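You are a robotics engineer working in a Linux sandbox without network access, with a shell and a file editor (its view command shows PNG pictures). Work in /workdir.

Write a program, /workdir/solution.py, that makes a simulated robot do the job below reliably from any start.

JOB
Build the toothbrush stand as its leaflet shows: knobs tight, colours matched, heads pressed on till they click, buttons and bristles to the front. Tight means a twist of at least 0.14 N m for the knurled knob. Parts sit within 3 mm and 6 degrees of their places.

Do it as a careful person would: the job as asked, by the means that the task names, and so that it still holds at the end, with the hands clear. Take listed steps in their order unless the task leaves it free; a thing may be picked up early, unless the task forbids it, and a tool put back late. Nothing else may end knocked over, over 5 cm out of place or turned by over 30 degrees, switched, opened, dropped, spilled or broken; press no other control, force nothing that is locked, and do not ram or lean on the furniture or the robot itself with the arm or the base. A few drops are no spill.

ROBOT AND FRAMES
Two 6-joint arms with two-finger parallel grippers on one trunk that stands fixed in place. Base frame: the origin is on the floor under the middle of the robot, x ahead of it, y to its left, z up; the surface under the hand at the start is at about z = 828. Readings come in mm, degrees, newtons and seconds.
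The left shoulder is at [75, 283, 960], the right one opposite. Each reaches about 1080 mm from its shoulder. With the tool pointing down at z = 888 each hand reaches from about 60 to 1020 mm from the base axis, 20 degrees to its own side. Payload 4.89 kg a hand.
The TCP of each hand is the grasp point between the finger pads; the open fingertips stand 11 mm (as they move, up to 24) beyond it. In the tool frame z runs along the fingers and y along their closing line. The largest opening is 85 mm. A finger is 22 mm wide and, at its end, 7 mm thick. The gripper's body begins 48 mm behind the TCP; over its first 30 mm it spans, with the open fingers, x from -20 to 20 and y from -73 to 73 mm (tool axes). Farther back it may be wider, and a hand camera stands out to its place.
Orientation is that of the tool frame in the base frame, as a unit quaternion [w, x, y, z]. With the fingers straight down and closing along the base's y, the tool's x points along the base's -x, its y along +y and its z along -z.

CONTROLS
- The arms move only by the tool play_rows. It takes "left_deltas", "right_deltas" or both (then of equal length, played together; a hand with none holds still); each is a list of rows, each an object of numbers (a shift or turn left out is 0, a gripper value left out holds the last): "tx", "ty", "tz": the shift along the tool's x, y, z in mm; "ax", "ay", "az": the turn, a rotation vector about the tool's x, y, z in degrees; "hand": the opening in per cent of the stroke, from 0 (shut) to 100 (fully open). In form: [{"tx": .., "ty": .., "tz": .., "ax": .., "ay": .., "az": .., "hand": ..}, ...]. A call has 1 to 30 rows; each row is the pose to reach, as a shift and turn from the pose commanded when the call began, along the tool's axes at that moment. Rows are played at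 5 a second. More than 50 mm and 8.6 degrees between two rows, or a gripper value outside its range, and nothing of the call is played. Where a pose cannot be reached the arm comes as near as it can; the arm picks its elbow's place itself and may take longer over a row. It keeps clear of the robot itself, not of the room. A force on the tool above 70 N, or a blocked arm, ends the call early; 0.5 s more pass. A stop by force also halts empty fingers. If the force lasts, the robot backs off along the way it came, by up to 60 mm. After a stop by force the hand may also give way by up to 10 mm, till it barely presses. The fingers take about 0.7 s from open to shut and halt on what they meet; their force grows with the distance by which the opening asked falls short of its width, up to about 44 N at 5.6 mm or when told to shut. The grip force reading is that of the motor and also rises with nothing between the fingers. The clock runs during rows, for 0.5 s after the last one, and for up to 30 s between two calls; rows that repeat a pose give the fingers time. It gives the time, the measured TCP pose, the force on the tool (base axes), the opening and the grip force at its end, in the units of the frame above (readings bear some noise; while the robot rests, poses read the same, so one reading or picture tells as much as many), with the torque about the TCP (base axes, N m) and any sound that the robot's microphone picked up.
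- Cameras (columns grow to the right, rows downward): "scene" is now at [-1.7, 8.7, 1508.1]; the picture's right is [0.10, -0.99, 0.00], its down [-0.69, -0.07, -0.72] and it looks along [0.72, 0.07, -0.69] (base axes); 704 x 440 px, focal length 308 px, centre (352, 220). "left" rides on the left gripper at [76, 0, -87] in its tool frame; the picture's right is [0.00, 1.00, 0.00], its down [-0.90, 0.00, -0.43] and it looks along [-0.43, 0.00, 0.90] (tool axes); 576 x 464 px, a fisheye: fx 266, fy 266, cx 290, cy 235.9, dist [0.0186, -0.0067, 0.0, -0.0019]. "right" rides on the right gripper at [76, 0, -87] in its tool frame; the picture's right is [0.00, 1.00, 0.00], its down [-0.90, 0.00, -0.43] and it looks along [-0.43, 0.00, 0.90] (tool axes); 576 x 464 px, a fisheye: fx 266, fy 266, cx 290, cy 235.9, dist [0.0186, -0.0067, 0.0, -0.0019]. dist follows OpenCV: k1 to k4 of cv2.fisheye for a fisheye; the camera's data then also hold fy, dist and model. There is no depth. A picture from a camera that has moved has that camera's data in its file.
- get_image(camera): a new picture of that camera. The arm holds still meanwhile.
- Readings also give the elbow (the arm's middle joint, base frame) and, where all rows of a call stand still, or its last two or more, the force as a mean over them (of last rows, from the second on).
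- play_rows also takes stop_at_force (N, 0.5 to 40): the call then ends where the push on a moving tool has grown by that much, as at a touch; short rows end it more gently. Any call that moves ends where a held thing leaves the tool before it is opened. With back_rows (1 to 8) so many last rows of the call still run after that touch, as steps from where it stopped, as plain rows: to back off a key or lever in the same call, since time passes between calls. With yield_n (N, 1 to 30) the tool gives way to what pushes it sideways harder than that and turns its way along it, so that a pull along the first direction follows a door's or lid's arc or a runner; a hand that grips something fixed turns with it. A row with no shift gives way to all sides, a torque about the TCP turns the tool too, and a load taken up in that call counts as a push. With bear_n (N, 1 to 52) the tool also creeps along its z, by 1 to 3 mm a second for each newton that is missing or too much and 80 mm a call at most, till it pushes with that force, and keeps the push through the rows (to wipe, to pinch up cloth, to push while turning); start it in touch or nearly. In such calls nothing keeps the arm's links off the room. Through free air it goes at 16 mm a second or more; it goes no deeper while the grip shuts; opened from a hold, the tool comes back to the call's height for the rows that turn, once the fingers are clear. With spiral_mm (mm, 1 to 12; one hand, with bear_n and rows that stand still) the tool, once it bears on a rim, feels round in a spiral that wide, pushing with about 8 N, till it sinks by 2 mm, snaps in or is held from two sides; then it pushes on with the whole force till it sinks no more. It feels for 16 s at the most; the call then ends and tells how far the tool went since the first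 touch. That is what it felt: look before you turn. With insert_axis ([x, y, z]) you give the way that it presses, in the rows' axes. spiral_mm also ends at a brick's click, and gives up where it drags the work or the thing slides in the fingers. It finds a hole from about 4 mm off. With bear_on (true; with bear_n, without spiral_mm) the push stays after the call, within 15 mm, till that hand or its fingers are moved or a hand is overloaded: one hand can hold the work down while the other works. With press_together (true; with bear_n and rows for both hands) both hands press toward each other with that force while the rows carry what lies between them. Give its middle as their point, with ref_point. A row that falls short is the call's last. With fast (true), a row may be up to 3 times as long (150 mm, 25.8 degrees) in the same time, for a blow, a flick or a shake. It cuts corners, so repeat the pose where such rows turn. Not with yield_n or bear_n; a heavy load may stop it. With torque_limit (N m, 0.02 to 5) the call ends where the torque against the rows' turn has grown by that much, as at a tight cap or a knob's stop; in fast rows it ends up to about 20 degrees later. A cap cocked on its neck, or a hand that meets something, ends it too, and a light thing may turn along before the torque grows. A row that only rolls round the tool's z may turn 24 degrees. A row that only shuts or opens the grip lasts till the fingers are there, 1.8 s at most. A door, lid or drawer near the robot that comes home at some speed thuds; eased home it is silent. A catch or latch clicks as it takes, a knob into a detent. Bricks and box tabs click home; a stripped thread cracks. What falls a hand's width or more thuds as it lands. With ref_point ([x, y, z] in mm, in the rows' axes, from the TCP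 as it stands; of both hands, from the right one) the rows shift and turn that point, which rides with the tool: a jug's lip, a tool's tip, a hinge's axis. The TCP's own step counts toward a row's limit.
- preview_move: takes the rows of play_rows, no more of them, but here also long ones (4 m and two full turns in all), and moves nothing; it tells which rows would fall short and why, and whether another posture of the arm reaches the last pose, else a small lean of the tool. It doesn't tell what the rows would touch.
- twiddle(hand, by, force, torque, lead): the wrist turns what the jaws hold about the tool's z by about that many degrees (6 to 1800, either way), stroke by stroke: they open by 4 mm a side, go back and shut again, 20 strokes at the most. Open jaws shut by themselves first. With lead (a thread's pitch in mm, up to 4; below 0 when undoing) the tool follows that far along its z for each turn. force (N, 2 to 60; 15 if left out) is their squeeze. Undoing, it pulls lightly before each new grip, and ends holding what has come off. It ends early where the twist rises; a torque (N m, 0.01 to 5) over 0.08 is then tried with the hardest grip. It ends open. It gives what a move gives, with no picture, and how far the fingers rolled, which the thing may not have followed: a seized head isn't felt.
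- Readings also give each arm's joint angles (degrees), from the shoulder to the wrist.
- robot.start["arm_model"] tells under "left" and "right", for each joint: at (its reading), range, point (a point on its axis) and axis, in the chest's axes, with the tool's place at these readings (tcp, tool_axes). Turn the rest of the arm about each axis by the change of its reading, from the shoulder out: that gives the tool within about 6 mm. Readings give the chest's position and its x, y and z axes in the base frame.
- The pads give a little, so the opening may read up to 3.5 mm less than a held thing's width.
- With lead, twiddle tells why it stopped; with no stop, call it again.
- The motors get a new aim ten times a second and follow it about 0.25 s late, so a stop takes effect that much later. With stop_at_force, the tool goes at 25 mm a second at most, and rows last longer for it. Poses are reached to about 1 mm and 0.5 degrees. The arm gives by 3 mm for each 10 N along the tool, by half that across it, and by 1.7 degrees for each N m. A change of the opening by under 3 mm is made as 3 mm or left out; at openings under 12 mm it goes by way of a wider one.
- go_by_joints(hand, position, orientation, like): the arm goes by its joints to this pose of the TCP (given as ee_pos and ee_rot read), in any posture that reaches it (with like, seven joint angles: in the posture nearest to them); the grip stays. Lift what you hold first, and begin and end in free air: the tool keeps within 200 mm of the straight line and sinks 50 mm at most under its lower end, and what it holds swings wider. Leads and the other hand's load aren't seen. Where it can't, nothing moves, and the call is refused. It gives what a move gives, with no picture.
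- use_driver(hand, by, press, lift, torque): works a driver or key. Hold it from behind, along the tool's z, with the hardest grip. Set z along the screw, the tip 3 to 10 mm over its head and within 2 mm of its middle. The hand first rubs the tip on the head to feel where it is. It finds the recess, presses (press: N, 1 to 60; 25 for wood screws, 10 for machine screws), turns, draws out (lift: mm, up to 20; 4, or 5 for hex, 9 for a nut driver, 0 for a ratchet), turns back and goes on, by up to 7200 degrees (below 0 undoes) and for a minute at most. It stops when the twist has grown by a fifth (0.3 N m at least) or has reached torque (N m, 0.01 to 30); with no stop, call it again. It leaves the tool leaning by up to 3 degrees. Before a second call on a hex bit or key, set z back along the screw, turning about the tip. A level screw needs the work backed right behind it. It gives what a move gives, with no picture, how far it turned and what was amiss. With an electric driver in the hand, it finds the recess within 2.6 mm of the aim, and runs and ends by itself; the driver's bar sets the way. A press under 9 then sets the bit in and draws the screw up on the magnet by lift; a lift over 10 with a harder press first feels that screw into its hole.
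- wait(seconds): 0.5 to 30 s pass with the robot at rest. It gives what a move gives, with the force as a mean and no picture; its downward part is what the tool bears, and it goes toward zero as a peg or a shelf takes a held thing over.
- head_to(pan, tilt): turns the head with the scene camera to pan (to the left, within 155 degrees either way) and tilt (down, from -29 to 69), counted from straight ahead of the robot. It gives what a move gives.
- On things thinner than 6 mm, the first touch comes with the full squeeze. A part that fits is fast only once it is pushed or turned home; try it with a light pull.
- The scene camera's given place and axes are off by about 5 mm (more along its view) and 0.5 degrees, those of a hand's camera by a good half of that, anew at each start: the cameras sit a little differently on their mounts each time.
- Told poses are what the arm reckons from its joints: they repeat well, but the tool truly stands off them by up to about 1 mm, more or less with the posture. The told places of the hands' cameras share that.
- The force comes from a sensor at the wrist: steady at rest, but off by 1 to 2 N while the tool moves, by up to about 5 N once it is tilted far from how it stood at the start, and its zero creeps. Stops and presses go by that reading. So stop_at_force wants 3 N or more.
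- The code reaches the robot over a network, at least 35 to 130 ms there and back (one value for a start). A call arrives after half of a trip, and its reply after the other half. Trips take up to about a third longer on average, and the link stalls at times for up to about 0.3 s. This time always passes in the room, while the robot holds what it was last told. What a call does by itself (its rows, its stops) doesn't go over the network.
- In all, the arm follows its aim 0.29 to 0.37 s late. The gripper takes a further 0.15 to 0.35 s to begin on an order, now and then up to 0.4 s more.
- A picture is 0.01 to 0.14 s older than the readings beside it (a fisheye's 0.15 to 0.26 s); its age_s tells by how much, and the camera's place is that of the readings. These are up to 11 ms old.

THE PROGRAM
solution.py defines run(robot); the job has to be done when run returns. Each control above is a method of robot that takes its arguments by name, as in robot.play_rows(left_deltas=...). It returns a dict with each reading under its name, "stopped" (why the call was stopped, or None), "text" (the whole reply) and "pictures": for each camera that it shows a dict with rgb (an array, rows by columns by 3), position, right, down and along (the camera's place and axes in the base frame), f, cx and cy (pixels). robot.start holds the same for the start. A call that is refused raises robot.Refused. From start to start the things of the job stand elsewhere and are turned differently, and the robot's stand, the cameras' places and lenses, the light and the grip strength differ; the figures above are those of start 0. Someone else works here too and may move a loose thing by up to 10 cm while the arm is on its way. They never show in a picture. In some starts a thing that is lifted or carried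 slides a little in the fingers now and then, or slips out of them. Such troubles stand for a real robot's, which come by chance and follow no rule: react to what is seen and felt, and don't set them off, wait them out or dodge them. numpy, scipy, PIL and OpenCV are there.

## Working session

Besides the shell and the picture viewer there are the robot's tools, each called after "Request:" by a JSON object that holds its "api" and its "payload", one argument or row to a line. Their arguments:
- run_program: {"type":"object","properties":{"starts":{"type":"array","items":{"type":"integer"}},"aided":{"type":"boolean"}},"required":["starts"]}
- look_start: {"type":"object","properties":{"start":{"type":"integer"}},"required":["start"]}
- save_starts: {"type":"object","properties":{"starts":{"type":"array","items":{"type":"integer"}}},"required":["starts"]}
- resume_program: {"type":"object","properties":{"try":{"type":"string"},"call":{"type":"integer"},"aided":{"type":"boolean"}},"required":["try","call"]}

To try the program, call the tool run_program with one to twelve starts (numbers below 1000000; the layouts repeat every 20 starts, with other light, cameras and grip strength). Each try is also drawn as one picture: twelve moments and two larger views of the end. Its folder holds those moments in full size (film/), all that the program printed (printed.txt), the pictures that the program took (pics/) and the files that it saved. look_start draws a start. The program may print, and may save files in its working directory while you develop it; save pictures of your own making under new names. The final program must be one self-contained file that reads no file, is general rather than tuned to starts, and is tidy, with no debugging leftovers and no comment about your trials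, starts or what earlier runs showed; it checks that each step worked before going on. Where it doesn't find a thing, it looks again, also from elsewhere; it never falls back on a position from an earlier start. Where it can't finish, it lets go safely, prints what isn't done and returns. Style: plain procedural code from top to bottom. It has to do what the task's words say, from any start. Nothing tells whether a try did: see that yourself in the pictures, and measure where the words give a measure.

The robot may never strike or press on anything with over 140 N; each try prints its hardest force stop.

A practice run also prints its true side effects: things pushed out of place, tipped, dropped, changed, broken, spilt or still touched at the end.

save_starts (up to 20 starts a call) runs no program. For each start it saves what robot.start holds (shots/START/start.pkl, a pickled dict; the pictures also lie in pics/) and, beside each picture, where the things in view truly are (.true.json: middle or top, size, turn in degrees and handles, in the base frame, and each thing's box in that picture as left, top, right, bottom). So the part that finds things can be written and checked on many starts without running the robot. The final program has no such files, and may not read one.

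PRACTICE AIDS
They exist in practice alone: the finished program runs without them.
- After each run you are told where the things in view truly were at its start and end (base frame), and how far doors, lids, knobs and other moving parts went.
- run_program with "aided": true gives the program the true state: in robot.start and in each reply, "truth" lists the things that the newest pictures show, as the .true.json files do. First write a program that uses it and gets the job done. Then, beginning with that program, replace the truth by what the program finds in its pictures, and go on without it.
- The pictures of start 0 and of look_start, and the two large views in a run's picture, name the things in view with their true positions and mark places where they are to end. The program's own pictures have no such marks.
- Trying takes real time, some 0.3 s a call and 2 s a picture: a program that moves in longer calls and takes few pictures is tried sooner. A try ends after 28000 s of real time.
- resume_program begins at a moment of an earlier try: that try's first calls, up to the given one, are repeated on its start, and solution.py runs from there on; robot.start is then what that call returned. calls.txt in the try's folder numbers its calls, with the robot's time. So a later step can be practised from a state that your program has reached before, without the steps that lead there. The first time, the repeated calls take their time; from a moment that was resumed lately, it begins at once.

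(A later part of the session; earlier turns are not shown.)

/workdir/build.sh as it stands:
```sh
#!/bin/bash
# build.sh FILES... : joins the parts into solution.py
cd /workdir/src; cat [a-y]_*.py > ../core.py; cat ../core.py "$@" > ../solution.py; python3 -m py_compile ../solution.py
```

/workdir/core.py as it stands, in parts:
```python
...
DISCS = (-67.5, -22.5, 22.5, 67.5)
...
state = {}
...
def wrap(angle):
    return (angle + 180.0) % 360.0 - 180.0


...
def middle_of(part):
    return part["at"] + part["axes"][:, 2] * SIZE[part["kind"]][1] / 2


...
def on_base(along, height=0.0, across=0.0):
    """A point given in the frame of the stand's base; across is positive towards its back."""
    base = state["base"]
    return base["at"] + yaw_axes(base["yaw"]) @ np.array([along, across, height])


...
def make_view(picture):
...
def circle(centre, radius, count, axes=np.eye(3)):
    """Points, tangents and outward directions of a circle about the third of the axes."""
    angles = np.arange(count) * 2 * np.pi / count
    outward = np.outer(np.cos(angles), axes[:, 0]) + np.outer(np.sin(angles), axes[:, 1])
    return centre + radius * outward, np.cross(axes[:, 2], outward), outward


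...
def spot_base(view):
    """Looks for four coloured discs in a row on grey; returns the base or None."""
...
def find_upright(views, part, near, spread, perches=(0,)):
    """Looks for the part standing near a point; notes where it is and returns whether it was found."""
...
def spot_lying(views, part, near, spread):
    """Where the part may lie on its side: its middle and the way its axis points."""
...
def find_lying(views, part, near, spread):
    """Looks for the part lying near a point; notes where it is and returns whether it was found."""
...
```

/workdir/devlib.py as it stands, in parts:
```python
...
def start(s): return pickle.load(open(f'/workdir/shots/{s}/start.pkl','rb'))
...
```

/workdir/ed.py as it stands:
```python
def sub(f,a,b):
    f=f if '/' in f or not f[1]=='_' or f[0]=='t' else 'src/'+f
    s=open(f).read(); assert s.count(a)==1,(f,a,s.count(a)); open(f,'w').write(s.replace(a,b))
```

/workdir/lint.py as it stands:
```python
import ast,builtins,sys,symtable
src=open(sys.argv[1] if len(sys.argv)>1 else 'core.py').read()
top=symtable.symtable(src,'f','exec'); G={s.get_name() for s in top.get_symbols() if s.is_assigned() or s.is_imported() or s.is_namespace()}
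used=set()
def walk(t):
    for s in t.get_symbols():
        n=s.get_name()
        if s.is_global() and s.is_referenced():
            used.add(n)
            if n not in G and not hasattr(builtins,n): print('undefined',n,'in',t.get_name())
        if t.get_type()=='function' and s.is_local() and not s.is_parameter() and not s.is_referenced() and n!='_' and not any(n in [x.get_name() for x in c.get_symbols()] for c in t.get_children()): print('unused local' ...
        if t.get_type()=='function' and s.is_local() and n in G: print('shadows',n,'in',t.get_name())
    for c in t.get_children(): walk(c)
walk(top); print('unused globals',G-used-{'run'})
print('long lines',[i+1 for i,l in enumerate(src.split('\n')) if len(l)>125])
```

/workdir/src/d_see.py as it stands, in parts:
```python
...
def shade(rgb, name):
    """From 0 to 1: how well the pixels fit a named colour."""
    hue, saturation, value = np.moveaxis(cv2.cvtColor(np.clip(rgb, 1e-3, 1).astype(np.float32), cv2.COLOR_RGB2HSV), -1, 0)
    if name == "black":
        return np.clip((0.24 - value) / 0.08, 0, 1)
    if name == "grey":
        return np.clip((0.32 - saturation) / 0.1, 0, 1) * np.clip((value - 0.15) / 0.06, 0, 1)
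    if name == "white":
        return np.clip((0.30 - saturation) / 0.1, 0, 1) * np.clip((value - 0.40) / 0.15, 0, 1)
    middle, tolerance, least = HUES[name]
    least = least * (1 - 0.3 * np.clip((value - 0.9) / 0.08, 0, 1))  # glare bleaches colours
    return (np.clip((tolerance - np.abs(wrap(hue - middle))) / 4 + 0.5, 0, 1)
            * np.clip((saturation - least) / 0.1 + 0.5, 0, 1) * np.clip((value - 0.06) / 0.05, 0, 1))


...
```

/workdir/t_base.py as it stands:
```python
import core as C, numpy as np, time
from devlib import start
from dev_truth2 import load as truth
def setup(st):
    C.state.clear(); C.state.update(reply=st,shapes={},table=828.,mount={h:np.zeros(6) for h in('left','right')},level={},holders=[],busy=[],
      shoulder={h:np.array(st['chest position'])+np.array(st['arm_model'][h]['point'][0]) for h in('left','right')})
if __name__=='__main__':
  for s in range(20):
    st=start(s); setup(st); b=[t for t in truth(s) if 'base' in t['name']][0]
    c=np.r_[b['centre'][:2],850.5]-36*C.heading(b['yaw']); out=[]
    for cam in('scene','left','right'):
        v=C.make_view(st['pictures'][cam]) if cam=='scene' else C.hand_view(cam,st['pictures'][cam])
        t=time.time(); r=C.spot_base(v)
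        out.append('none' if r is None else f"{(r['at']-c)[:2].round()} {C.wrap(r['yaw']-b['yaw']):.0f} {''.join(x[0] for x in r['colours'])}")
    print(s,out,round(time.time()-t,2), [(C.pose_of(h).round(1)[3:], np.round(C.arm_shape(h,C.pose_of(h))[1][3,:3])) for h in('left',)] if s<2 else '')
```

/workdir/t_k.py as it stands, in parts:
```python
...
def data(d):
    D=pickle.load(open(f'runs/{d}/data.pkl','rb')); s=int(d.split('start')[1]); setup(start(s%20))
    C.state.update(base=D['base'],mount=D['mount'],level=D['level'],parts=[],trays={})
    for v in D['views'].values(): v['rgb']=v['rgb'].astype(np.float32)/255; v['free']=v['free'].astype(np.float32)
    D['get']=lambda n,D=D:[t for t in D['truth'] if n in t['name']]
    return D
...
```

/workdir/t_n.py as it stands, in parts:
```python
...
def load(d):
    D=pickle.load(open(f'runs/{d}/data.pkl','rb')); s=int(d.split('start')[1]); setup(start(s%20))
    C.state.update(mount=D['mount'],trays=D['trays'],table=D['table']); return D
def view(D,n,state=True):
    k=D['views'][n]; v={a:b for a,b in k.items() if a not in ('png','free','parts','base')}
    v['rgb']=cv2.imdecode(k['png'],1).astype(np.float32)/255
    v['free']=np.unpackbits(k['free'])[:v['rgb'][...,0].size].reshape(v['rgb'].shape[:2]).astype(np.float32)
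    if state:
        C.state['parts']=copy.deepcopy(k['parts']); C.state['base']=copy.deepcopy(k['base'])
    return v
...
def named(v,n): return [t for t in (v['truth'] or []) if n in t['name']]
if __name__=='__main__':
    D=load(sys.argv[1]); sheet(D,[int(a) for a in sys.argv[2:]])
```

```bash
cd /workdir && cat src/i_handle.py
```

```text
# ---------------------------------------------------------------- taking and placing

NUDGES = [np.zeros(3)] * 2 + [radius * heading(angle + first) for radius, first in ((1.6, 0), (3.0, 30))
                              for angle in (0, 180, 60, -120, -60, 120)]
GRIP_PLAY = {  # how far a part may well sit off in the fingers: ahead, aside, up, and turned about those
    "spacer": (0.7, 0.7, 3, 0, 0, 0), "knob": (0.7, 0.7, 3, 0, 0, 0), "plate": (4, 3, 2, 0.5, 4, 2),
    "handle": (1.5, 1.5, 3, 0.5, 1.5, 0), "head": (1, 1.5, 2, 0.5, 0.5, 0), "beaker": (3, 1.5, 2, 0.5, 2, 0),
}
SEAT_PLAY = {  # the same on the stand
    "spacer": (0.7, 0.7, 1.2, 0, 0, 0), "knob": (0.5, 0.5, 4, 0, 0, 0), "plate": (4, 4, 4, 2, 2, 2),
    "handle": (0.4, 0.4, 4, 1, 1, 0), "head": (1.5, 1.5, 3, 0.3, 0.3, 0), "beaker": (3, 3, 3, 6, 6, 0),
}
SLIDES = {"spacer": 20, "handle": 60, "beaker": 25}  # how far these may slide down and still be held
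SLIDE_PLAY = (0.1, 0.5, 3, 0.2, 0.3, 0)
SEATED_WITHIN = {"spacer": 12.0, "plate": 5.0, "handle": 5.0, "knob": 2.8, "head": 3.0, "beaker": 2.5}


def holds(hand):
    """Whether the fingers, told to shut, have something between them."""
    return opening_of(hand) > 2.5


def in_hand(part):
    """Notes and returns where the held part's foot now is."""
    place, axes = measured(part["held"])
    part["at"], part["axes"] = place + axes @ part["grip"][0], axes @ part["grip"][1]
    return part["at"]


def look_again(hand, part):
    """Looks at a part from just above, and at the beaker if it is near; returns how far they have moved."""
    views, before = [look(hand)], part["at"]
    if not find_upright(views, part, before, 25, (before[2] - floor_under(before),)):
        raise Trouble("the %s is not where it was" % name_of(part))
    moved = np.linalg.norm(part["at"] - before)
    if moved > 6 and part["kind"] == "head":
        part["fallen"] = True
        raise Trouble("the %s has been moved, and may have been turned" % name_of(part))
    for beaker in parts_of("beaker", placed=False, lost=False):
        before = beaker["at"]
        if beaker is not part and np.linalg.norm(before - part["at"]) < 220 and find_upright(views, beaker, before, 105):
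            moved = max(moved, np.linalg.norm(beaker["at"] - before))
    return moved


def take(hand, part, pose, fresh):
    """Grips the part, after one more look unless it was just seen. Returns False if things have moved."""
    use(hand)
    height, before = clear_height(part, pose), part["at"]
    above = raised(pose, height)
    if not fresh and part["kind"] == "head" and pose[4] > 5:  # from straight above it would hide itself
        above = within_reach(hand, make_pose(above, pose[3]), 3)
    travel(hand, above, wide(part))
    if not fresh and look_again(hand, part) > 6:
        return False
    pose = pose + np.r_[part["at"] - before, 0, 0]
    part.setdefault("tried", []).append(pose)
    if abs(above[4] - pose[4]) > 1:
        glide(hand, [raised(pose, height)])
    glide(hand, [raised(pose, height - 14), pose], step=14, stop_at_force=10)
    if not -3.6 < set_opening(hand, 0) - GRASP[part["kind"]][2] < 4:
        part.setdefault("missed", []).append(middle_of(part))
        raise Trouble("the fingers missed the %s" % name_of(part))
    offset, axes = grip_at(part, *measured(hand))
    squared = Rotation.align_vectors([axes[:, 2] * (1, 0, 1)], [axes[:, 2]])[0].as_matrix()
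    part.update(held=hand, grip=(offset * (1, 0, 1), squared @ axes))  # the pads centre and square it
    return True


def lift(hand, height):
    glide(hand, [within_reach(hand, raised(pose_of(hand), height), 0)], step=15 if len(carried(hand)) else 25)


def sideways_lean(hand):
    return np.degrees(np.arcsin(measured(hand)[1][2, 1]))


def rock(hand, part, by, rise):
    """Leans the hand sideways about the foot of the part in its fingers, and raises it."""
    move = np.array([UP * rise, heading(pose_of(hand)[3]) * by]) @ measured(hand)[1]
    count, pivot = int(abs(by) / 8) + 1, part["grip"][0] + 9 * part["grip"][1][:, 2]
    if play(hand, [make_row(*move * k / count) for k in range(1, count + 1)], ref_point=pivot.tolist())["stopped"]:
        raise Trouble("the %s hand was stopped while rocking the %s" % (hand, name_of(part)))


def rock_out(hand, part):
    """Pulls at a wedged part and rocks it from side to side, with a new grip for each stroke, till it is free."""
    for way in (1, -1) * 10:
        rise = 7.0
        rock(hand, part, 0, rise)
        for _ in range(14):
            loose, far_enough = np.linalg.norm(force_on(hand)) < 7, way * sideways_lean(hand) > 24
            if loose and rise > 24:
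                return
            if far_enough and not loose:
                break
            more = np.clip(0.4 * (force_on(hand)[2] + 20), -3, 8)
            rock(hand, part, 0 if far_enough else 7 * way, more)
            rise += more
        rock(hand, part, -9 * way, -8)
        set_opening(hand, 30)
        rock(hand, part, 0, 8 - rise)
        set_opening(hand, 0)
    raise Trouble("the %s is stuck" % name_of(part))


def work_loose(part):
    """Gets a gripped part off the tray's rim, while the other hand holds the tray down."""
    hand, helper, foot = part["held"], other(part["held"]), part["at"]
    part["fallen"] = True
    state["busy"] = [post(foot, 35, 80), post(foot + UP * 80, 100, 400)]
    try:
        pose = pressing_pose(helper, foot)
        travel(helper, raised(pose, 40), 0)
        glide(helper, [raised(pose, 8), raised(pose, -10)])
        for _ in range(5):
            shift(helper, -UP * np.clip(0.3 * (48 - force_on(helper)[2]), -8, 8))
        rock_out(hand, part)
    except Trouble:
        part["held"] = False
        set_opening(hand, 45)
        raise
    finally:
        rock(hand, part, -sideways_lean(hand), 25)
        lift(helper, 70)
        park(helper)
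        state["busy"] = []


def measure_grip(view, part):
    """Measures how the part sits in the fingers, if the view shows it; a long part may have slid down in them."""
    hand, kind = part["held"], part["kind"]
    at, axes, frame = in_hand(part), part["axes"], yaw_axes(pose_of(hand)[3])
    if kind in SLIDES:
        slid = [fit_outline([view], outline_of(part), at - slide * axes[:, 2], axes, SLIDE_PLAY, (4, 2), frame)
                for slide in range(0, SLIDES[kind], 5)]
        best = max(slid, key=lambda fit: fit[3])
        if best[3] > slid[0][3] + 4:
            at = at + axes[:, 2] * (best[0][2] - at[2])
    at, axes, share, _ = fit_outline([view], outline_of(part), at, axes, GRIP_PLAY[kind], (5, 2.5, 1.5), frame)
    if share > 0.25:
        part.update(at=at, axes=axes)
        part["grip"] = grip_at(part, *measured(hand))


def poise(part, foot, yaw, yaws):
    """Brings the held part upright, its foot to the point, turned to whichever yaw allowed is nearest."""
    hand, plate = part["held"], part["kind"] == "plate"
    if yaws is not None:
        yaw = min(tool_yaws(part["grip"], yaws), key=lambda option: abs(option - yaw), default=yaw)
    glide(hand, [pose_for(part["grip"], foot, yaw)], step=20)
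    for _ in range(3):
        miss, twist = foot - in_hand(part), plate * (yaw - pose_of(hand)[3])
        if np.hypot(miss[0], miss[1]) + 1.85 * abs(twist) < (0.85 if plate else 0.65):
            break
        if plate:
            glide(hand, [pose_of(hand) + np.r_[miss, twist, 0]])
        else:
            shift(hand, miss)


def feel_down(part, level, force):
    """Lowers the held part till it touches; returns how far above the level its foot then is."""
    hand = part["held"]
    shift(hand, UP * (level - in_hand(part)[2]), stop_at_force=force)
    if not holds(hand):
        raise Trouble("the %s slipped out" % name_of(part))
    return in_hand(part)[2] - level


def hover(part, yaw):
    """Carries the held part to just above its place, finding the stand anew if need be; returns a view from there."""
    hand, kind = part["held"], part["kind"]
    for again in (False, True):
        if again:
            locate_stand(hand)
        foot, entry, _, _ = seat_target(part)
        pose = pose_for(part["grip"], foot + UP * (entry + 12), yaw)
        if kind == "plate":  # held beside the discs, so as not to hide them
            pose[:3] -= 70 * heading(yaw + 90) * np.sign(heading(yaw + 90)[0])
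        travel(hand, pose)
        view = look(hand)
        if follow_stand([view]) or kind == "beaker":  # the beaker hides most of the stand
            break
    return view


def aim(view, part):
    """Measures the held part in the view; returns where its foot is to go."""
    measure_grip(view, part)
    foot = seat_target(part)[0]
    if part["kind"] == "head":
        handle = parts_of("handle", colour=part["colour"])[0]
        at, axes, share, _ = fit_outline([view], outline_of(handle), seat_target(handle)[0], np.eye(3),
                                         (1.5, 1.5, 0, 0.7, 0.7, 0), (5, 2.5, 1.5))
        if share > 0.3:
            foot = at + axes[:, 2] * SEAT["head"][0]
    return foot


def insert(part, yaw):
    """Carries the held part to the stand and lowers it into its place, feeling for the way in."""
    hand, kind = part["held"], part["kind"]
    foot = aim(hover(part, yaw), part)
    _, entry, yaws, _ = seat_target(part)
    if kind == "plate":
        glide(hand, [pose_for(part["grip"], foot + UP * (entry + 12), yaw)])
    for attempt, nudge in enumerate(NUDGES):
        if attempt == 1 and kind != "plate":
            view = look(hand)
            follow_stand([view])
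            foot = aim(view, part)
        poise(part, foot + UP * (entry + 3) + yaw_axes(yaw) @ nudge, yaw, yaws)
        if kind == "plate" and not plate_starts(part, foot[2] + entry):
            short = entry
        else:
            short = feel_down(part, foot[2] - 3, 4) - 3
        if 2 < short < entry - 12:  # well in, but rubbing: give way sideways and push harder
            shift(hand, 0.3 * force_on(hand) * (1, 1, 0))
            short = feel_down(part, foot[2] - 3, 9) - 3
        if short < SEATED_WITHIN[kind]:
            return
        lift(hand, entry + 4 - short)
    raise Trouble("the %s does not go into its place" % name_of(part))


def plate_starts(part, level):
    """Lowers the plate a little way onto the rods; returns whether both have entered."""
    hand, lean = part["held"], part["grip"][1][:, 2]
    short = feel_down(part, level - 6, 3)
    measure_grip(look(hand), part)
    return short < 2.5 and np.degrees(np.linalg.norm(part["grip"][1][:, 2] - lean)) < 1.2


def let_go(part):
    """Opens the fingers and lifts them clear of the part."""
    hand = part["held"]
    in_hand(part)
    part["held"] = False
    set_opening(hand, wide(part))
    lift(hand, clear_height(part, pose_of(hand)))


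def set_down(part, target, yaw):
    """Stands or lays the held part on the counter."""
    foot, _, _, lean = target
    travel(part["held"], pose_for(part["grip"], foot + UP * 22, yaw, lean))
    feel_down(part, foot[2] - 14, 4)
    let_go(part)
    part["at"][2] = foot[2]
    part["lost"] = bool(part.get("fallen"))
    if not lean:
        part["axes"] = yaw_axes(yaw_of(part))


def inspect(views, part):
    """Notes whether the views show the part on its seat (placed); it is done if it is also fast there."""
    kind = part["kind"]
    seat, square = seat_target(part)[0] - UP * TRAVEL.get(kind, 0) * part.get("fast", 0), yaw_axes(state["base"]["yaw"])
    reaches = (12, 6, 3, 1.5) if kind == "beaker" else (6, 3, 1.5)
    at, axes, share, _ = fit_outline(views, outline_of(dict(part, axes=square)), seat, square, SEAT_PLAY[kind], reaches)
    there = np.linalg.norm((at - seat)[:2]) < 4 and abs(at[2] - seat[2]) < 5 + TRAVEL.get(kind, 0)
    least = 0.47 if kind in ("spacer", "knob") and not part.get("placed") else 0.3  # a bare rod looks a little like them
    part["placed"] = bool(share > least and there and axes[2, 2] > 0.998)
    part["done"] = part["placed"] and part.get("fast", kind in ("spacer", "plate", "beaker"))
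    if part["placed"]:
        part.update(at=np.r_[at[:2], seat[2]], axes=axes)


def press_head(part):
    """Presses the head, which rests on its shaft, down till it clicks."""
    if not part.get("held"):
        hand, pose, _, _ = plan_for(part, seat_target(part))
        take(hand, part, pose, True)
    hand, state["clicked"] = part["held"], False
    for push in (TRAVEL["head"] + 8, 7, 6, 5, 5, 4, 4):
        shift(hand, -UP * push, step=6)
        if state["clicked"] or force_on(hand)[2] > 50:
            break
    shift(hand, UP * 0.5 * max(force_on(hand)[2], 0), step=8)
    part["fast"] = state["clicked"]


def side_view(part, turn):
    """A view of a seated handle from as near as a hand can get to the side that lies so far round from the front."""
    point, way = on_base(part["along"], 85), state["base"]["yaw"] - 90 + turn
    blocks, balls = obstacles(), gripper_shape(STROKE)
    sides = sorted(itertools.product(range(-60, 61, 15), SIDE),
                   key=lambda side: abs(side[0]) + 35 * (side[1] != state["working"]))
    for (aside, hand), (rise, tilt) in itertools.product(sides, ((45, -25), (58, -15), (45, 0), (60, 15))):
        ahead = arm_azimuth(hand, point)
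        camera = point + 200 * (np.cos(np.radians(rise)) * heading(way + aside) + np.sin(np.radians(rise)) * UP)
        pose = make_pose(camera, ahead + wrap(way + aside + 180 - ahead), tilt)
        pose[:3] -= tool_axes(pose) @ CAMERA
        if min(np.subtract(clearance(hand, pose, balls, blocks), (8, 14))) > 0:
            use(hand)
            travel(hand, pose, STROKE)
            break
    return look(state["working"])


def turn_handle(part):
    """Lifts a seated handle a little, turns it to the front, or else halfway, and sets it down again."""
    foot, entry, (front,), _ = seat_target(part)
    for goal in (front, front + wrap(yaw_of(part) - front) / 2):
        plan = choose_grip(part, [(foot, entry, (goal,), 0)])
        if plan:
            hand, pose, _, yaw = plan
            take(hand, part, pose, True)
            lift(hand, 30)
            poise(part, foot + 30 * UP, yaw, (goal,))
            feel_down(part, foot[2] - 3, 4)
            let_go(part)
            return
    raise Trouble("there is no way to turn the %s" % name_of(part))


def face_front(part):
    """Checks that a handle is on its seat, and turns it till its button faces the front."""
    for _ in range(4):
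        view = side_view(part, 0)
        inspect([view], part)
        if not part["placed"]:
            return
        yaw = label_yaw([view], part)
        for turn in (72, 144, -144, -72):
            if yaw is None:
                yaw = label_yaw([side_view(part, turn)], part)
        if yaw is None:
            raise Trouble("the button of the %s is not to be seen" % name_of(part))
        if abs(wrap(yaw - state["base"]["yaw"])) < 3.3:
            part["done"] = part["fast"] = True
            return
        part["axes"] = yaw_axes(yaw)
        turn_handle(part)


def roll(hand, by, **options):
    count = int(np.ceil(abs(by) / 24))
    return play(hand, [make_row((0, 0, 0), (0, 0, by * k / count)) for k in range(1, count + 1)], **options)


def room_to_turn(knob):
    """The hand that can best turn the knob, the middle of the yaws open to it, and their span."""
    blocks, point = obstacles([knob]), on_base(knob["along"], SEAT["knob"][0] + 28)
    balls, sweeps = gripper_shape(32), {}
    for hand in state["mount"]:
        yaws = [yaw for yaw in range(-230, 231, 5)
                if min(np.subtract(clearance(hand, make_pose(point, yaw), balls, blocks), (3, 4))) > 0]
        sweeps[hand] = max(np.split(yaws, np.flatnonzero(np.diff(yaws) > 5) + 1), key=len)
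    hand = max(sweeps, key=lambda hand: len(sweeps[hand]) + 20 * (hand == state["working"] and len(sweeps[hand]) > 30))
    if len(sweeps[hand]) < 16:
        raise Trouble("there is no room to turn the knob")
    return hand, (sweeps[hand][0] + sweeps[hand][-1]) / 2, min(312.0, np.ptp(sweeps[hand]) - 10)


def tighten(knob):
    """Spins the knob down its rod with long, light strokes, then twists it tight."""
    hand, middle, sweep = room_to_turn(knob)
    if knob.get("held") == hand and abs(pose_of(hand)[4]) < 3 and abs(knob["grip"][0][0]) < 3:
        knob["held"] = False
        set_opening(hand, 32)
    else:
        if knob.get("held"):
            let_go(knob)
        use(hand)
        yaw = np.clip(0, middle - sweep / 2, middle + sweep / 2)
        travel(hand, within_reach(hand, make_pose(on_base(knob["along"], SEAT["knob"][0] + 63), yaw), 0), 32)
        follow_stand([look(hand)])
        pose = make_pose(on_base(knob["along"], SEAT["knob"][0] + 28), yaw)
        glide(hand, [raised(pose, 22), pose], step=12, stop_at_force=10)
    point, turned, stopped = on_base(knob["along"], SEAT["knob"][0] + 28), 0.0, None
    while turned + sweep < 5.3 * 360 and not stopped:
        roll(hand, pose_of(hand)[3] - middle - sweep / 2)
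        glide(hand, [make_pose(point - UP * turned / 360, middle + sweep / 2)])
        if set_opening(hand, 20) < 20.4:
            knob["placed"] = False
            raise Trouble("the knob is not on its rod")
        stopped = roll(hand, sweep, torque_limit=0.1)["stopped"]
        turned += middle + sweep / 2 - pose_of(hand)[3]
        set_opening(hand, 32)
    roll(hand, pose_of(hand)[3] - middle)
    glide(hand, [make_pose(point - UP * turned / 360, middle)])
    for _ in range(3):
        knob["done"] = "torque asked" in call("twiddle", hand=hand, by=900, lead=1.0, torque=0.2)["text"]
        if knob["done"]:
            break
    knob["at"] = on_base(knob["along"], SEAT["knob"][0] - TRAVEL["knob"])
    lift(hand, 45)
    if not knob["done"]:
        raise Trouble("the knob does not get tight")


def plan_for(part, seat):
    """How to take the part: straight to its seat if possible, else to a place from where that will be."""
    standing = upright(part) or part["kind"] == "plate"
    choices = [standing_targets(part)]
    if not standing:
        choices.append(lying_targets(part))
    elif rim_through(part) is None:
        choices.insert(0, [seat])
    for cramped, targets in itertools.product((False, True), choices):
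        part["cramped"] = cramped
        plan = choose_grip(part, targets)
        if plan:
            return plan
    part.setdefault("missed", []).append(middle_of(part))
    raise Trouble("there is no way to take the %s" % name_of(part))


def advance(part, fresh):
    """Takes the part a step on: to a better place for a new grip, or to its seat, where it is made fast."""
    kind, seat = part["kind"], seat_target(part)
    if not part.get("placed"):
        hand, pose, target, yaw = plan_for(part, seat)
        if not take(hand, part, pose, fresh):
            return
        if rim_through(part) is not None:
            work_loose(part)
        lift(hand, 35)
        if target is not seat:
            set_down(part, target, yaw)
            return
        insert(part, yaw)
        in_hand(part)
        part["placed"] = True
    if kind == "knob":
        tighten(part)
        return
    if kind == "head":
        press_head(part)
    if part.get("held"):
        let_go(part)
    if kind == "handle":
        face_front(part)
    elif kind == "beaker":
        inspect([look(state["working"])] + locate_stand(state["working"]), part)
    else:
        inspect([look(state["working"])], part)
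    if not part["done"]:
        raise Trouble("the %s is not seen to be home" % name_of(part))


def recover(part):
    """Frees the hand after a mishap, and finds out where the stand is and whether the part is on it."""
    hand, kind = state["working"], part["kind"]
    call("wait", seconds=1.0)
    seat, entry, _, _ = seat_target(part)
    if part.get("held"):
        in_hand(part)
    near_seat = "at" in part and np.linalg.norm((part["at"] - seat)[:2]) < 60
    if part.get("held") and holds(hand) and not part.get("placed"):
        lift(hand, max(25, near_seat * (seat[2] + entry + 12 - part["at"][2])))
        targets = standing_targets(part) + lying_targets(part)
        _, target, yaw = best_placing(hand, part, part["grip"], targets, obstacles(), pose_of(hand)[3])
        if target is not None:
            part["fallen"] = part.get("fallen") or bool(target[3])
            set_down(part, target, yaw)
            locate_stand(hand)
            return
        feel_down(part, state["table"], 4)
    if kind == "spacer" and near_seat and np.linalg.norm((part["at"] - seat)[:2]) < 4:
        part["placed"] = part.get("placed") or part["at"][2] < seat[2] + entry - 5
    part.update(fallen=bool(part.get("fallen") or part.get("held") or near_seat), held=False, lost=True)
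    set_opening(hand, max(wide(part), opening_of(hand)))
    lift(hand, 60)
    if near_seat:
        views = locate_stand(hand)
        if not (kind == "knob" and part.get("placed")):  # the fingers tell better whether a knob is still on
            inspect(views + look_around(hand, seat + UP * SIZE[kind][1] / 2, SEAT_LOOKS), part)
        part["lost"] = not part["placed"]


def install(part, along):
    """Brings a part to its place on the stand and makes it fast; tries again after a mishap."""
    part["along"], mishap, deadline = along, False, state["reply"]["time"] + 700
    for _ in range(12):
        if state["reply"]["time"] > deadline:
            break
        try:
            if mishap:
                recover(part)
            mishap, fresh = False, part["lost"]
            if part.get("done") or (part["lost"] and not search(part)):
                return
            advance(part, fresh)
        except Exception as trouble:
            print("Mishap:", trouble)
            mishap = True
    if mishap:
        recover(part)
```

```bash
cd /workdir && cat > t_y.py <<'EOF'
from t_n import *
import glob, multiprocessing as mp
old=C.shade
def make(k,v0):
    def shade(rgb,name):
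        if name!='orange': return old(rgb,name)
        hue,s,v=np.moveaxis(cv2.cvtColor(np.clip(rgb,1e-3,1).astype(np.float32),cv2.COLOR_RGB2HSV),-1,0)
        least=0.70*(1-0.3*np.clip((v-0.9)/0.08,0,1))+k*np.maximum(v0-v,0)
        return np.clip((14-np.abs(C.wrap(hue-20)))/4+.5,0,1)*np.clip((s-least)/.1+.5,0,1)*np.clip((v-.06)/.05,0,1)
    return shade
VAR=[(0,0),(0.3,0.7),(0.4,0.75)]
fo=C.fit_outline; L=[]
def fo2(*a,**k):
    r=fo(*a,**k); L.append(r); return r
C.fit_outline=fo2
def job(d):
    D=load(d); V=D['views']; out=d
    if len(V)<24: return out
    for k,v0 in VAR:
        C.shade=make(k,v0)
        view(D,23); parts=C.state['parts']
        vs=[view(D,n,False) for n in (9,10,11)]
        out+=' |'
        for p in parts:
            if p.get('colour')=='orange' and 'at' in p:
                at=p.pop('at'); L.clear()
                ok=C.find_upright(vs,p,C.state['trays']['right']['at'],140)
                out+=f" {p['kind'][:2]} {int(ok)} {max([l[2] for l in L],default=0):.2f} {np.linalg.norm(p.get('at',at)-at):.1f}"
                p['at']=at
        b=C.state['base']; al=C.DISCS[b['colours'].index('orange')]
        cs=[fo([view(D,n,False)],lambda view,at,axes:[C.circle(at,18.5,48)+('orange','grey')],C.on_base(al),np.eye(3),(20,20,10,0,0,0),(3,1.5))[3] for n in list(range(8))+list(range(12,20))]
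        out+=f" disc {min(cs)} {np.mean(cs):.0f}"
    return out
if __name__=='__main__':
    ds=[d.split('/')[1] for d in sorted(glob.glob('runs/0[12]*/data.pkl')) if d.split('/')[1]>='018']
    with mp.Pool(4) as P:
        for o in P.imap(job,ds): print(o)
EOF
nproc; time python3 t_y.py
```

```text
2
020_start40 | ha 1 0.75 0.5 he 1 0.72 0.4 disc 48 48 | ha 1 0.76 0.5 he 1 0.71 0.4 disc 48 48 | ha 1 0.76 0.5 he 1 0.72 0.4 disc 48 48
021_start61 | ha 1 0.67 0.9 he 1 0.80 0.8 disc 48 48 | ha 1 0.76 0.9 he 1 0.81 0.8 disc 48 48 | ha 1 0.75 0.9 he 1 0.80 0.8 disc 48 48
021_start62 | ha 1 0.65 1.8 he 1 0.90 1.5 disc 31 47 | ha 1 0.65 1.8 he 1 0.90 1.5 disc 31 47 | ha 1 0.63 1.8 he 1 0.90 1.5 disc 31 47
021_start63 | ha 1 0.67 0.2 he 1 0.79 0.2 disc 48 48 | ha 1 0.76 0.2 he 1 0.78 0.2 disc 48 48 | ha 1 0.74 0.3 he 1 0.80 0.2 disc 48 48
021_start68 | ha 1 0.65 0.1 he 1 0.64 0.1 disc 48 48 | ha 1 0.70 0.1 he 1 0.64 0.1 disc 43 48 | ha 1 0.70 0.1 he 1 0.64 0.1 disc 39 47
021_start70 | ha 1 0.72 0.4 he 1 0.63 0.3 disc 35 47 | ha 1 0.76 0.4 he 1 0.63 0.3 disc 35 47 | ha 1 0.76 0.4 he 1 0.63 0.3 disc 35 47
021_start75 | ha 1 0.70 0.6 he 1 0.61 0.5 disc 48 48 | ha 1 0.71 0.6 he 1 0.61 0.5 disc 48 48 | ha 1 0.69 0.6 he 1 0.61 0.5 disc 48 48
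021_start76 | ha 1 0.76 0.0 he 1 0.61 0.0 disc 48 48 | ha 1 0.77 0.0 he 1 0.61 0.0 disc 48 48 | ha 1 0.77 0.0 he 1 0.61 0.0 disc 48 48
021_start79 | ha 1 0.76 1.1 he 1 0.78 1.0 disc 12 46 | ha 1 0.76 1.1 he 1 0.78 1.0 disc 12 46 | ha 1 0.76 1.1 he 1 0.78 1.0 disc 12 46
022_start81 | ha 1 0.65 0.4 he 1 0.75 0.4 disc 48 48 | ha 1 0.73 0.4 he 1 0.75 0.4 disc 48 48 | ha 1 0.73 0.4 he 1 0.75 0.4 disc 48 48
022_start83 | ha 1 0.68 0.2 he 1 0.69 0.2 disc 48 48 | ha 1 0.79 0.2 he 1 0.69 0.2 disc 48 48 | ha 1 0.79 0.3 he 1 0.69 0.2 disc 48 48
022_start88 | ha 1 0.72 0.4 he 1 0.75 0.4 disc 41 48 | ha 1 0.75 0.4 he 1 0.77 0.4 disc 41 48 | ha 1 0.75 0.4 he 1 0.78 0.4 disc 41 48
022_start90 | ha 1 0.78 0.5 he 1 0.81 0.5 disc 35 47 | ha 1 0.78 0.5 he 1 0.81 0.5 disc 35 47 | ha 1 0.77 0.5 he 1 0.81 0.5 disc 35 47
023_start95 | ha 1 0.74 0.1 he 1 0.73 0.1 disc 44 48 | ha 1 0.74 0.1 he 1 0.73 0.1 disc 40 48 | ha 1 0.73 0.1 he 1 0.74 0.1 disc 36 47
023_start98 | ha 1 0.74 0.7 he 1 0.70 0.6 disc 18 46 | ha 1 0.75 0.7 he 1 0.69 0.6 disc 18 46 | ha 1 0.75 0.7 he 1 0.69 0.6 disc 18 46
024_start100 | ha 1 0.72 0.4 he 1 0.64 0.4 disc 33 47 | ha 1 0.70 0.4 he 1 0.63 0.4 disc 31 47 | ha 1 0.69 0.4 he 1 0.63 0.4 disc 30 47
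024_start102 | ha 1 0.72 0.0 he 1 0.64 0.0 disc 28 46 | ha 1 0.72 0.1 he 1 0.64 0.0 disc 28 46 | ha 1 0.72 0.0 he 1 0.64 0.0 disc 28 46
024_start105 | ha 1 0.71 1.7 he 1 0.71 1.6 disc 35 46 | ha 1 0.73 1.7 he 1 0.71 1.6 disc 35 46 | ha 1 0.72 1.7 he 1 0.71 1.6 disc 35 46
024_start106 | ha 1 0.51 9.1 he 1 0.43 129.4 disc 0 40 | ha 1 0.51 9.1 he 1 0.43 129.4 disc 0 40 | ha 1 0.51 9.1 he 1 0.41 129.4 disc 0 40
025_start104 | ha 1 0.77 0.1 he 1 0.81 0.1 disc 7 42 | ha 1 0.79 0.1 he 1 0.81 0.1 disc 7 42 | ha 1 0.78 0.1 he 1 0.81 0.1 disc 7 42
025_start112 | ha 1 0.75 0.4 he 1 0.70 0.3 disc 42 48 | ha 1 0.77 0.4 he 1 0.70 0.3 disc 42 48 | ha 1 0.76 0.4 he 1 0.69 0.3 disc 42 48
025_start113 | ha 1 0.70 0.0 he 1 0.76 0.0 disc 0 44 | ha 1 0.73 0.1 he 1 0.76 0.0 disc 0 44 | ha 1 0.73 0.1 he 1 0.77 0.0 disc 0 44
025_start117 | ha 1 0.74 0.6 he 1 0.71 0.6 disc 0 42 | ha 1 0.74 0.6 he 1 0.72 0.6 disc 0 42 | ha 1 0.72 0.6 he 1 0.71 0.6 disc 0 42
027_start118 | ha 1 0.72 0.1 he 1 0.63 0.1 disc 7 44 | ha 1 0.72 0.1 he 1 0.63 0.1 disc 7 44 | ha 1 0.72 0.1 he 1 0.63 0.1 disc 7 44
027_start119 | ha 1 0.71 1.5 he 1 0.60 1.3 disc 14 46 | ha 1 0.73 1.5 he 1 0.60 1.3 disc 13 46 | ha 1 0.72 1.5 he 1 0.60 1.3 disc 13 46
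027_start120 | ha 1 0.73 0.3 he 1 0.72 0.3 disc 39 47 | ha 1 0.71 0.4 he 1 0.73 0.3 disc 38 47 | ha 1 0.70 0.4 he 1 0.72 0.3 disc 38 47
027_start121 | ha 1 0.56 0.6 he 1 0.68 0.5 disc 29 47 | ha 1 0.76 0.6 he 1 0.69 0.5 disc 29 47 | ha 1 0.76 0.6 he 1 0.68 0.5 disc 29 47
028_start122 | ha 1 0.65 0.7 he 1 0.65 0.6 disc 27 47 | ha 1 0.74 0.7 he 1 0.65 0.6 disc 27 46 | ha 1 0.74 0.7 he 1 0.66 0.6 disc 27 46
028_start123 | ha 1 0.70 0.7 he 1 0.64 0.6 disc 48 48 | ha 1 0.77 0.7 he 1 0.64 0.6 disc 48 48 | ha 1 0.75 0.7 he 1 0.64 0.6 disc 48 48
028_start124 | ha 1 0.71 0.2 he 1 0.64 0.2 disc 14 43 | ha 1 0.70 0.2 he 1 0.63 0.2 disc 14 43 | ha 1 0.70 0.2 he 1 0.63 0.2 disc 13 43
028_start125 | ha 1 0.75 0.1 he 1 0.73 0.1 disc 35 46 | ha 1 0.76 0.1 he 1 0.73 0.1 disc 35 46 | ha 1 0.76 0.1 he 1 0.72 0.1 disc 35 46
real	0m29.877s
user	0m56.556s
sys	0m1.123s
```

```bash
cd /workdir && cat > t_z.py <<'EOF'
from t_y import *
D=load('028_start125')
for k,v0 in VAR:
    C.shade=make(k,v0)
    view(D,113); p=cur(D,113); vs=[view(D,n,False) for n in (113,114,115)]
    p.pop('at',None); L.clear()
    near=np.array([692,62,868.])
    print(k,p['kind'],p.get('colour'),[(np.round(a).tolist(),d,round(s,2)) for a,d,s in C.spot_lying(vs,p,near,150)])
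    print(C.find_lying(vs,p,near,150),p.get('at') is not None and C.middle_of(p).round(),[round(l[2],2) for l in L])
EOF
python3 t_z.py
```

```text
0 head orange [([710.0, -102.0, 834.0], 192.0, np.float32(0.71)), ([690.0, 78.0, 834.0], 84.0, np.float32(0.71)), ([776.0, 96.0, 920.0], 318.0, np.float32(0.7))]
False False [np.float64(0.37), np.float64(0.37), np.float64(0.43), np.float64(0.33), np.float64(0.22), np.float64(0.24)]
0.3 head orange [([690.0, 62.0, 834.0], 252.0, np.float32(0.91)), ([778.0, 98.0, 920.0], 324.0, np.float32(0.71))]
True [690.  64. 834.] [np.float64(0.9), np.float64(0.47), np.float64(0.31), np.float64(0.14)]
0.4 head orange [([690.0, 62.0, 834.0], 252.0, np.float32(0.93)), ([778.0, 98.0, 920.0], 324.0, np.float32(0.7))]
True [690.  64. 834.] [np.float64(0.93), np.float64(0.42), np.float64(0.29), np.float64(0.15)]
```

```bash
cd /workdir && cat > t_z.py <<'EOF'
from t_y import *
import os
def job2(s):
    st=pickle.load(open(f'shots/{s}/start.pkl','rb')); C.state['table']=828.
    o=str(s)
    for k,v0 in VAR[:2]:
        C.shade=make(k,v0); b=C.spot_base(C.make_view(st['pictures']['scene']))
        o+=' | '+str(b and (b['at'].round().tolist(),b['yaw'],[c[0] for c in b['colours']]))
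    return o
for s in sorted(map(int,os.listdir('shots'))):
    o=job2(s); a=o.split(' | ')
    if a[1]!=a[2] or a[1]=='None': print(o)
print(len(os.listdir('shots')))
EOF
python3 t_z.py
```

```text
17 | ([702.0, -4.0, 850.0], 128.0, ['b', 'p', 'g', 'o']) | ([699.0, -4.0, 850.0], 128.0, ['b', 'p', 'g', 'o'])
20
```

```bash
cd /workdir && python3 - <<'EOF'
from ed import sub
sub('d_see.py','''  # glare bleaches colours
''','''  # glare bleaches colours
    if name == "orange":  # wood in the shade comes close to it
        least = least + 0.3 * np.maximum(0.7 - value, 0)
''')
EOF
./build.sh z_none.py; cat t_way.py; cat t_rand.py | head -80; time python3 t_way.py 0 5 9 17
```

```text
import t_rand as T, core as C, numpy as np, cv2, sys, time
from t_n import tile,label
W=[]; _g=C.glide; _t=C.travel; IN=[0]
def glide(hand,way,*a,**k):
    held=[p for p in C.state['parts'] if p.get('held')==hand]
    if held and IN[0]:
        P=[C.pose_of(hand)]+C.spaced([C.pose_of(hand)]+list(way),C.CARRY_STEP); p=held[0]
        W.append((p['kind'],np.array([q[:3]+C.tool_axes(q)@p['grip'][0] for q in P]),C.obstacles(),time.process_time()-IN[0],len(way)))
    _g(hand,way,*a,**k)
def travel(*a,**k):
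    IN[0]=time.process_time(); _t(*a,**k); IN[0]=0
C.glide=glide; C.travel=travel; ims=[]
for n in map(int,sys.argv[1:]):
    W.clear(); print(T.one(n)); print(' '.join(f"{w[0][:2]}:{len(w[1])}r/{w[3]:.1f}s{'!'*(w[4]<5)}" for w in W))
    m=C.on_base(36); g=C.level_grid(m+(-20,0,0),190,480,2.)[::-1,::-1]; im=np.full(g.shape,255,np.uint8)
    for z,col in ((838,200),(860,150),(900,90),(980,30)):
        q=g.reshape(-1,3).copy(); q[:,2]=z; im[(C.distances(q,W[0][2]).min(0)<0).reshape(g.shape[:2])]=col
    im[g[...,0]<C.state['edge']]=(255,200,200); im=cv2.resize(im,None,fx=1.5,fy=1.5); side=np.full((200,im.shape[1],3),255,np.uint8)
    for k,P,*_ in W:
        col=dict(spacer=(255,0,0),plate=(0,160,200),knob=(0,160,0),handle=(0,0,255),head=(200,0,200),beaker=(160,160,0))[k]
        cv2.polylines(im,[((g[0,0,:2]-P[:,:2])[:,::-1]*.75).astype(np.int32)],False,col,1)
        cv2.polylines(side,[np.c_[(g[0,0,1]-P[:,1])*.75,199-(P[:,2]-828)*.75].astype(np.int32)],False,col,1)
    ims.append(label(np.vstack([side,im]),n))
tile(ims,2)
"""Kinematic mock on randomly changed layouts: how often planning or travel gives up."""
import sys,os,numpy as np,copy,time
from scipy.spatial.transform import Rotation as R
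from devlib import start
import t_plan, core as S
LOG=[]
class Robot:
    class Refused(Exception): pass
    def __init__(s,st): s.start=st; s.r=dict(st); s.yaw={'left':0.,'right':0.}; s.minx=9e9; s.maxz=0
    def out(s,stopped=None,text=''): s.r.update(stopped=stopped,text=text,time=s.r['time']+1); return dict(s.r)
    def play_rows(s,**k):
        h='left' if 'left_deltas' in k else 'right'; p,A=S.measured(h)
        for row in k[h+'_deltas']:
            v=np.array([row.get(c,0) for c in('tx','ty','tz','ax','ay','az')])
            B=A@R.from_rotvec(v[3:],degrees=True).as_matrix(); s.yaw[h]+=S.wrap(np.degrees(np.arctan2(-B[0,1],B[1,1]))-s.yaw[h])
            if 'hand' in row:
                o=row['hand']*.85; part=CUR[0]
                s.r[h+'_opening']=S.GRASP[part['kind']][2]-.4 if o<20.5 and (o==0 or part['kind']=='knob') else o
            if any(q.get('held')==h for q in S.state['parts']): s.minx=min(s.minx,(p+A@v[:3])[0]-S.state['trays']['left']['at'][0])
        x,y,z,w=R.from_matrix(B).as_quat(); s.r[h+'_ee_pos']=p+A@v[:3]; s.r[h+'_ee_rot']=[w,x,y,z]
        s.r[h+'_joint angles']=[0]*6+[s.yaw[h]*(1 if h=='left' else -1)]
        return s.out(None,'heard: snap')
    def twiddle(s,**k): return s.out(None,'rose to the torque asked for')
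    def wait(s,**k): return s.out()
CUR=[None]; _install=S.install
def install(p,a): CUR[0]=p; _install(p,a)
S.install=install; S.look=lambda h:None; S.fit_outline=lambda v,o,at,ax,*a:(at,ax,.8,80); S.spot_plate=lambda *a:[]; S.spot_base=lambda *a:None
def fu(v,p,*a,**k): return True
S.find_upright=fu
def search(p): p['lost']=p['fallen']=False; return True
S.search=search; S.work_loose=lambda p:None
FR=[]
def ly(v,p):
    place,A=S.measured(S.state['working']); cam=place+A@(76,0,-87); off=cam-p['at']-85*S.UP; by=S.state['base']['yaw']
    FR.append((round(S.wrap(S.bearing(off)-by+90)),round(np.degrees(np.arcsin(off[2]/np.linalg.norm(off)))),round(np.linalg.norm(off))))
    if TURN and not p.get('devturned'): p['devturned']=1; return by+np.random.uniform(-180,180)
    return by
S.label_yaw=ly; TURN=os.environ.get('TURN')
S.print=lambda *a:LOG.append(' '.join(x if isinstance(x,str) else repr(x) for x in a))
_cg=S.choose_grip
def cg(p,t):
    t0=time.time(); r=_cg(p,t)
    if r and p.get('cramped'): LOG.append(f"cramped {p['kind']} {np.round(r[1][3:])}")
    if r and len(t)>1: LOG.append(f"rest {p['kind']}")
    if time.time()-t0>4: LOG.append(f"slow {time.time()-t0:.0f}")
    return r
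S.choose_grip=cg
def make(n):
    rng=np.random.default_rng(n); s=n%20; t_plan.world(s); W=copy.deepcopy({k:S.state[k] for k in('base','parts','trays','holders','edge')})
    tr=W['trays']['left']; tr['room']=rng.choice([136,138,148,160,180])+5; A=S.yaw_axes(tr['yaw']); info=[]
    if n>=20:
        for kind,lo,hi in (('beaker',(30,-68),(98,0)),('spacer',(-125,-92),(60,20))):
            for p in [p for p in W['parts'] if p['kind']==kind]:
                while True:
                    q=rng.uniform(lo,hi)
                    if kind=='spacer' and rng.random()<.6: q[0]=rng.uniform(-122,-95)
                    at=tr['at']+A@np.r_[q,4]
                    if all(np.linalg.norm((at-o['at'])[:2])>S.SIZE[kind][0]+S.SIZE[o['kind']][0]+6 for o in W['parts'] if o is not p and o['kind']!='plate'): break
                p['at']=at; info.append(np.round(q).astype(int).tolist())
    return s,W,info
def one(n):
    s,W,info=make(n); LOG.clear(); FR.clear()
    def survey():
        S.state.update(edge=W['edge'],base=W['base'],trays=W['trays'],holders=W['holders']); S.use('left'); pool=list(W['parts'])
        for p in S.state['parts']:
            q=[q for q in pool if q['kind']==p['kind'] and q.get('colour')==p.get('colour')][0]; pool=[x for x in pool if x is not q]; p.update(q); p['axes']=R.from_rotvec(np.random.normal(0,.002,3)).as_matrix()@p['axes']; p['at']=p['at']+np.random.normal(0,.3,3)
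    S.survey=survey; r=Robot(start(s)); S.run(r)
    out=[]
    for l in LOG:
        if l not in out and l!='The stand is built.': out.append(l[:70])
    return f"{n} room {W['trays']['left']['room']} {info} minx {r.minx:.0f} {out} {[f[:2] for f in FR if f[:2]!=(0,45)]}"
if __name__=='__main__':
    import multiprocessing as M
    with M.Pool(os.cpu_count()) as P:
        for l in P.imap(one,(range(int(sys.argv[1]),int(sys.argv[2])) if len(sys.argv)==3 else map(int,sys.argv[1:]))): print(l,flush=True)
0 room 185 [] minx -91 [] []
sp:22r/0.9s sp:35r/1.0s pl:30r/1.5s kn:17r/0.7s kn:38r/1.1s ha:36r/1.6s ha:25r/0.8s ha:36r/1.3s ha:23r/0.7s he:45r/1.5s he:40r/1.5s he:30r/1.3s he:27r/1.1s be:39r/2.1s
5 room 165 [] minx -61 [] [(15, 45), (0, 60), (0, 60)]
sp:24r/0.7s sp:38r/1.3s pl:25r/1.5s kn:22r/0.8s kn:40r/1.4s ha:31r/1.5s ha:32r/1.7s ha:26r/1.4s ha:34r/1.4s he:34r/2.0s he:36r/2.1s he:30r/1.4s he:31r/1.5s be:13r/0.5s
9 room 153 [] minx -105 [] []
sp:20r/1.1s sp:34r/1.4s pl:30r/1.4s kn:25r/0.8s kn:40r/1.3s ha:36r/1.5s ha:29r/1.0s ha:36r/1.7s ha:26r/0.9s he:41r/1.9s he:43r/1.8s he:34r/1.3s he:29r/1.1s be:41r/2.2s
17 room 165 [] minx -87 [] [(15, 58), (0, 58), (0, 58), (0, 58)]
sp:21r/0.6s sp:35r/1.2s pl:29r/1.6s kn:31r/0.8s kn:35r/1.4s ha:30r/1.3s ha:33r/1.6s ha:24r/1.1s ha:25r/1.1s he:39r/1.8s he:28r/1.5s he:31r/1.5s he:27r/1.5s be:16r/0.7s
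real	1m44.226s
user	1m39.844s
sys	0m4.122s
```

View /workdir/v/a.png

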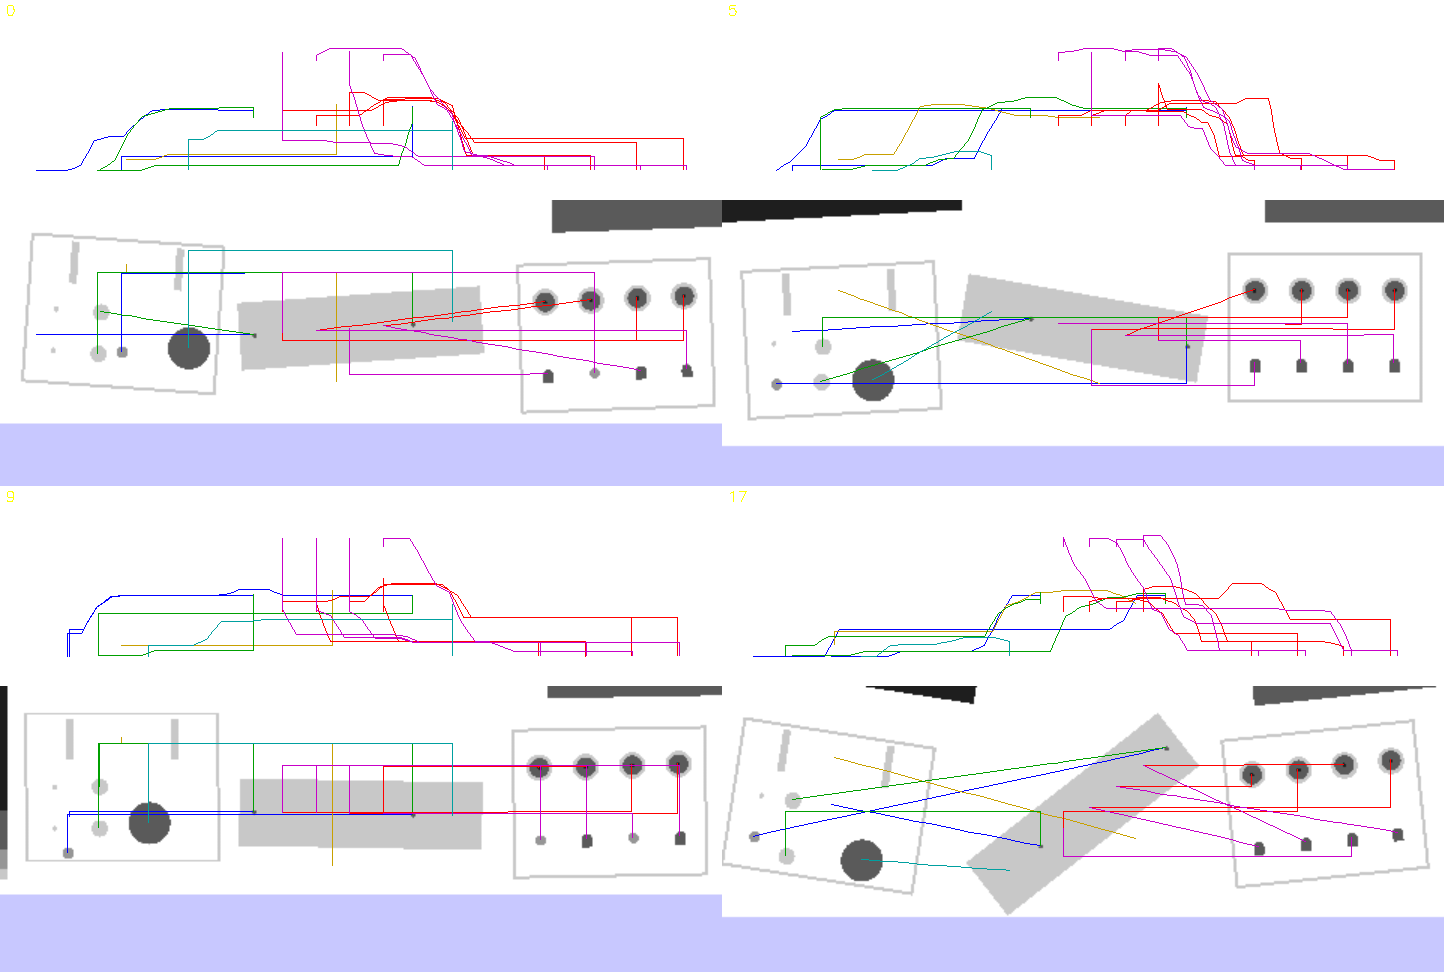

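```bash
cd /workdir && time python3 t_rand.py 0 20; python3 lint.py | grep -v "unused local\|shadows" | head
```

```text
0 room 185 [] minx -91 [] []
1 room 153 [] minx -100 [] []
2 room 185 [] minx -74 [] []
3 room 185 [] minx -90 [] []
4 room 165 [] minx -87 [] []
5 room 165 [] minx -61 [] [(15, 45), (0, 60), (0, 60)]
6 room 153 [] minx -88 [] [(0, 58)]
7 room 185 [] minx -84 [] []
8 room 165 [] minx -104 [] []
9 room 153 [] minx -105 [] []
10 room 165 [] minx -88 [] []
11 room 141 [] minx -81 [] []
12 room 165 [] minx -81 [] []
13 room 185 [] minx -98 ['rest spacer'] []
14 room 141 [] minx -90 [] []
15 room 185 [] minx -83 [] []
16 room 153 [] minx -63 [] []
17 room 165 [] minx -87 [] [(15, 58), (0, 58), (0, 58), (0, 58)]
18 room 185 [] minx -81 ['rest head'] [(-15, 58), (-15, 58), (-15, 58)]
19 room 153 [] minx -73 [] []
unused globals set()
long lines []
real	3m32.185s
user	6m56.797s
sys	0m1.098s
```

```bash
cd /workdir && cp -r src old/src12 && cat build.sh && ./build.sh dev.txt && timeout 500 python3 t_mock.py 3 0.12 | tail -20; grep -c BUG out.txt; rm -f out.txt data.pkl
```

```text
#!/bin/bash
# build.sh FILES... : joins the parts into solution.py
cd /workdir/src; cat [a-y]_*.py > ../core.py; cat ../core.py "$@" > ../solution.py; python3 -m py_compile ../solution.py
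Mishap: the spacer is not seen to be home
Mishap: the spacer is not seen to be home
Mishap: the green handle is not seen to be home
Mishap: the blue head is not where it was
Mishap: the left hand was stopped: held thing left
Mishap: there is no way to take the blue head
Mishap: there is no way to take the blue head
Mishap: there is no way to take the blue head
Mishap: there is no way to take the blue head
Mishap: there is no way to take the blue head
Mishap: there is no way to take the blue head
Mishap: there is no way to take the blue head
Mishap: there is no way to take the blue head
Mishap: there is no way to take the blue head
Mishap: there is no way to take the blue head
Mishap: the green head is not where it was
Mishap: the right hand was stopped: held thing left
Not done: blue head
0
```

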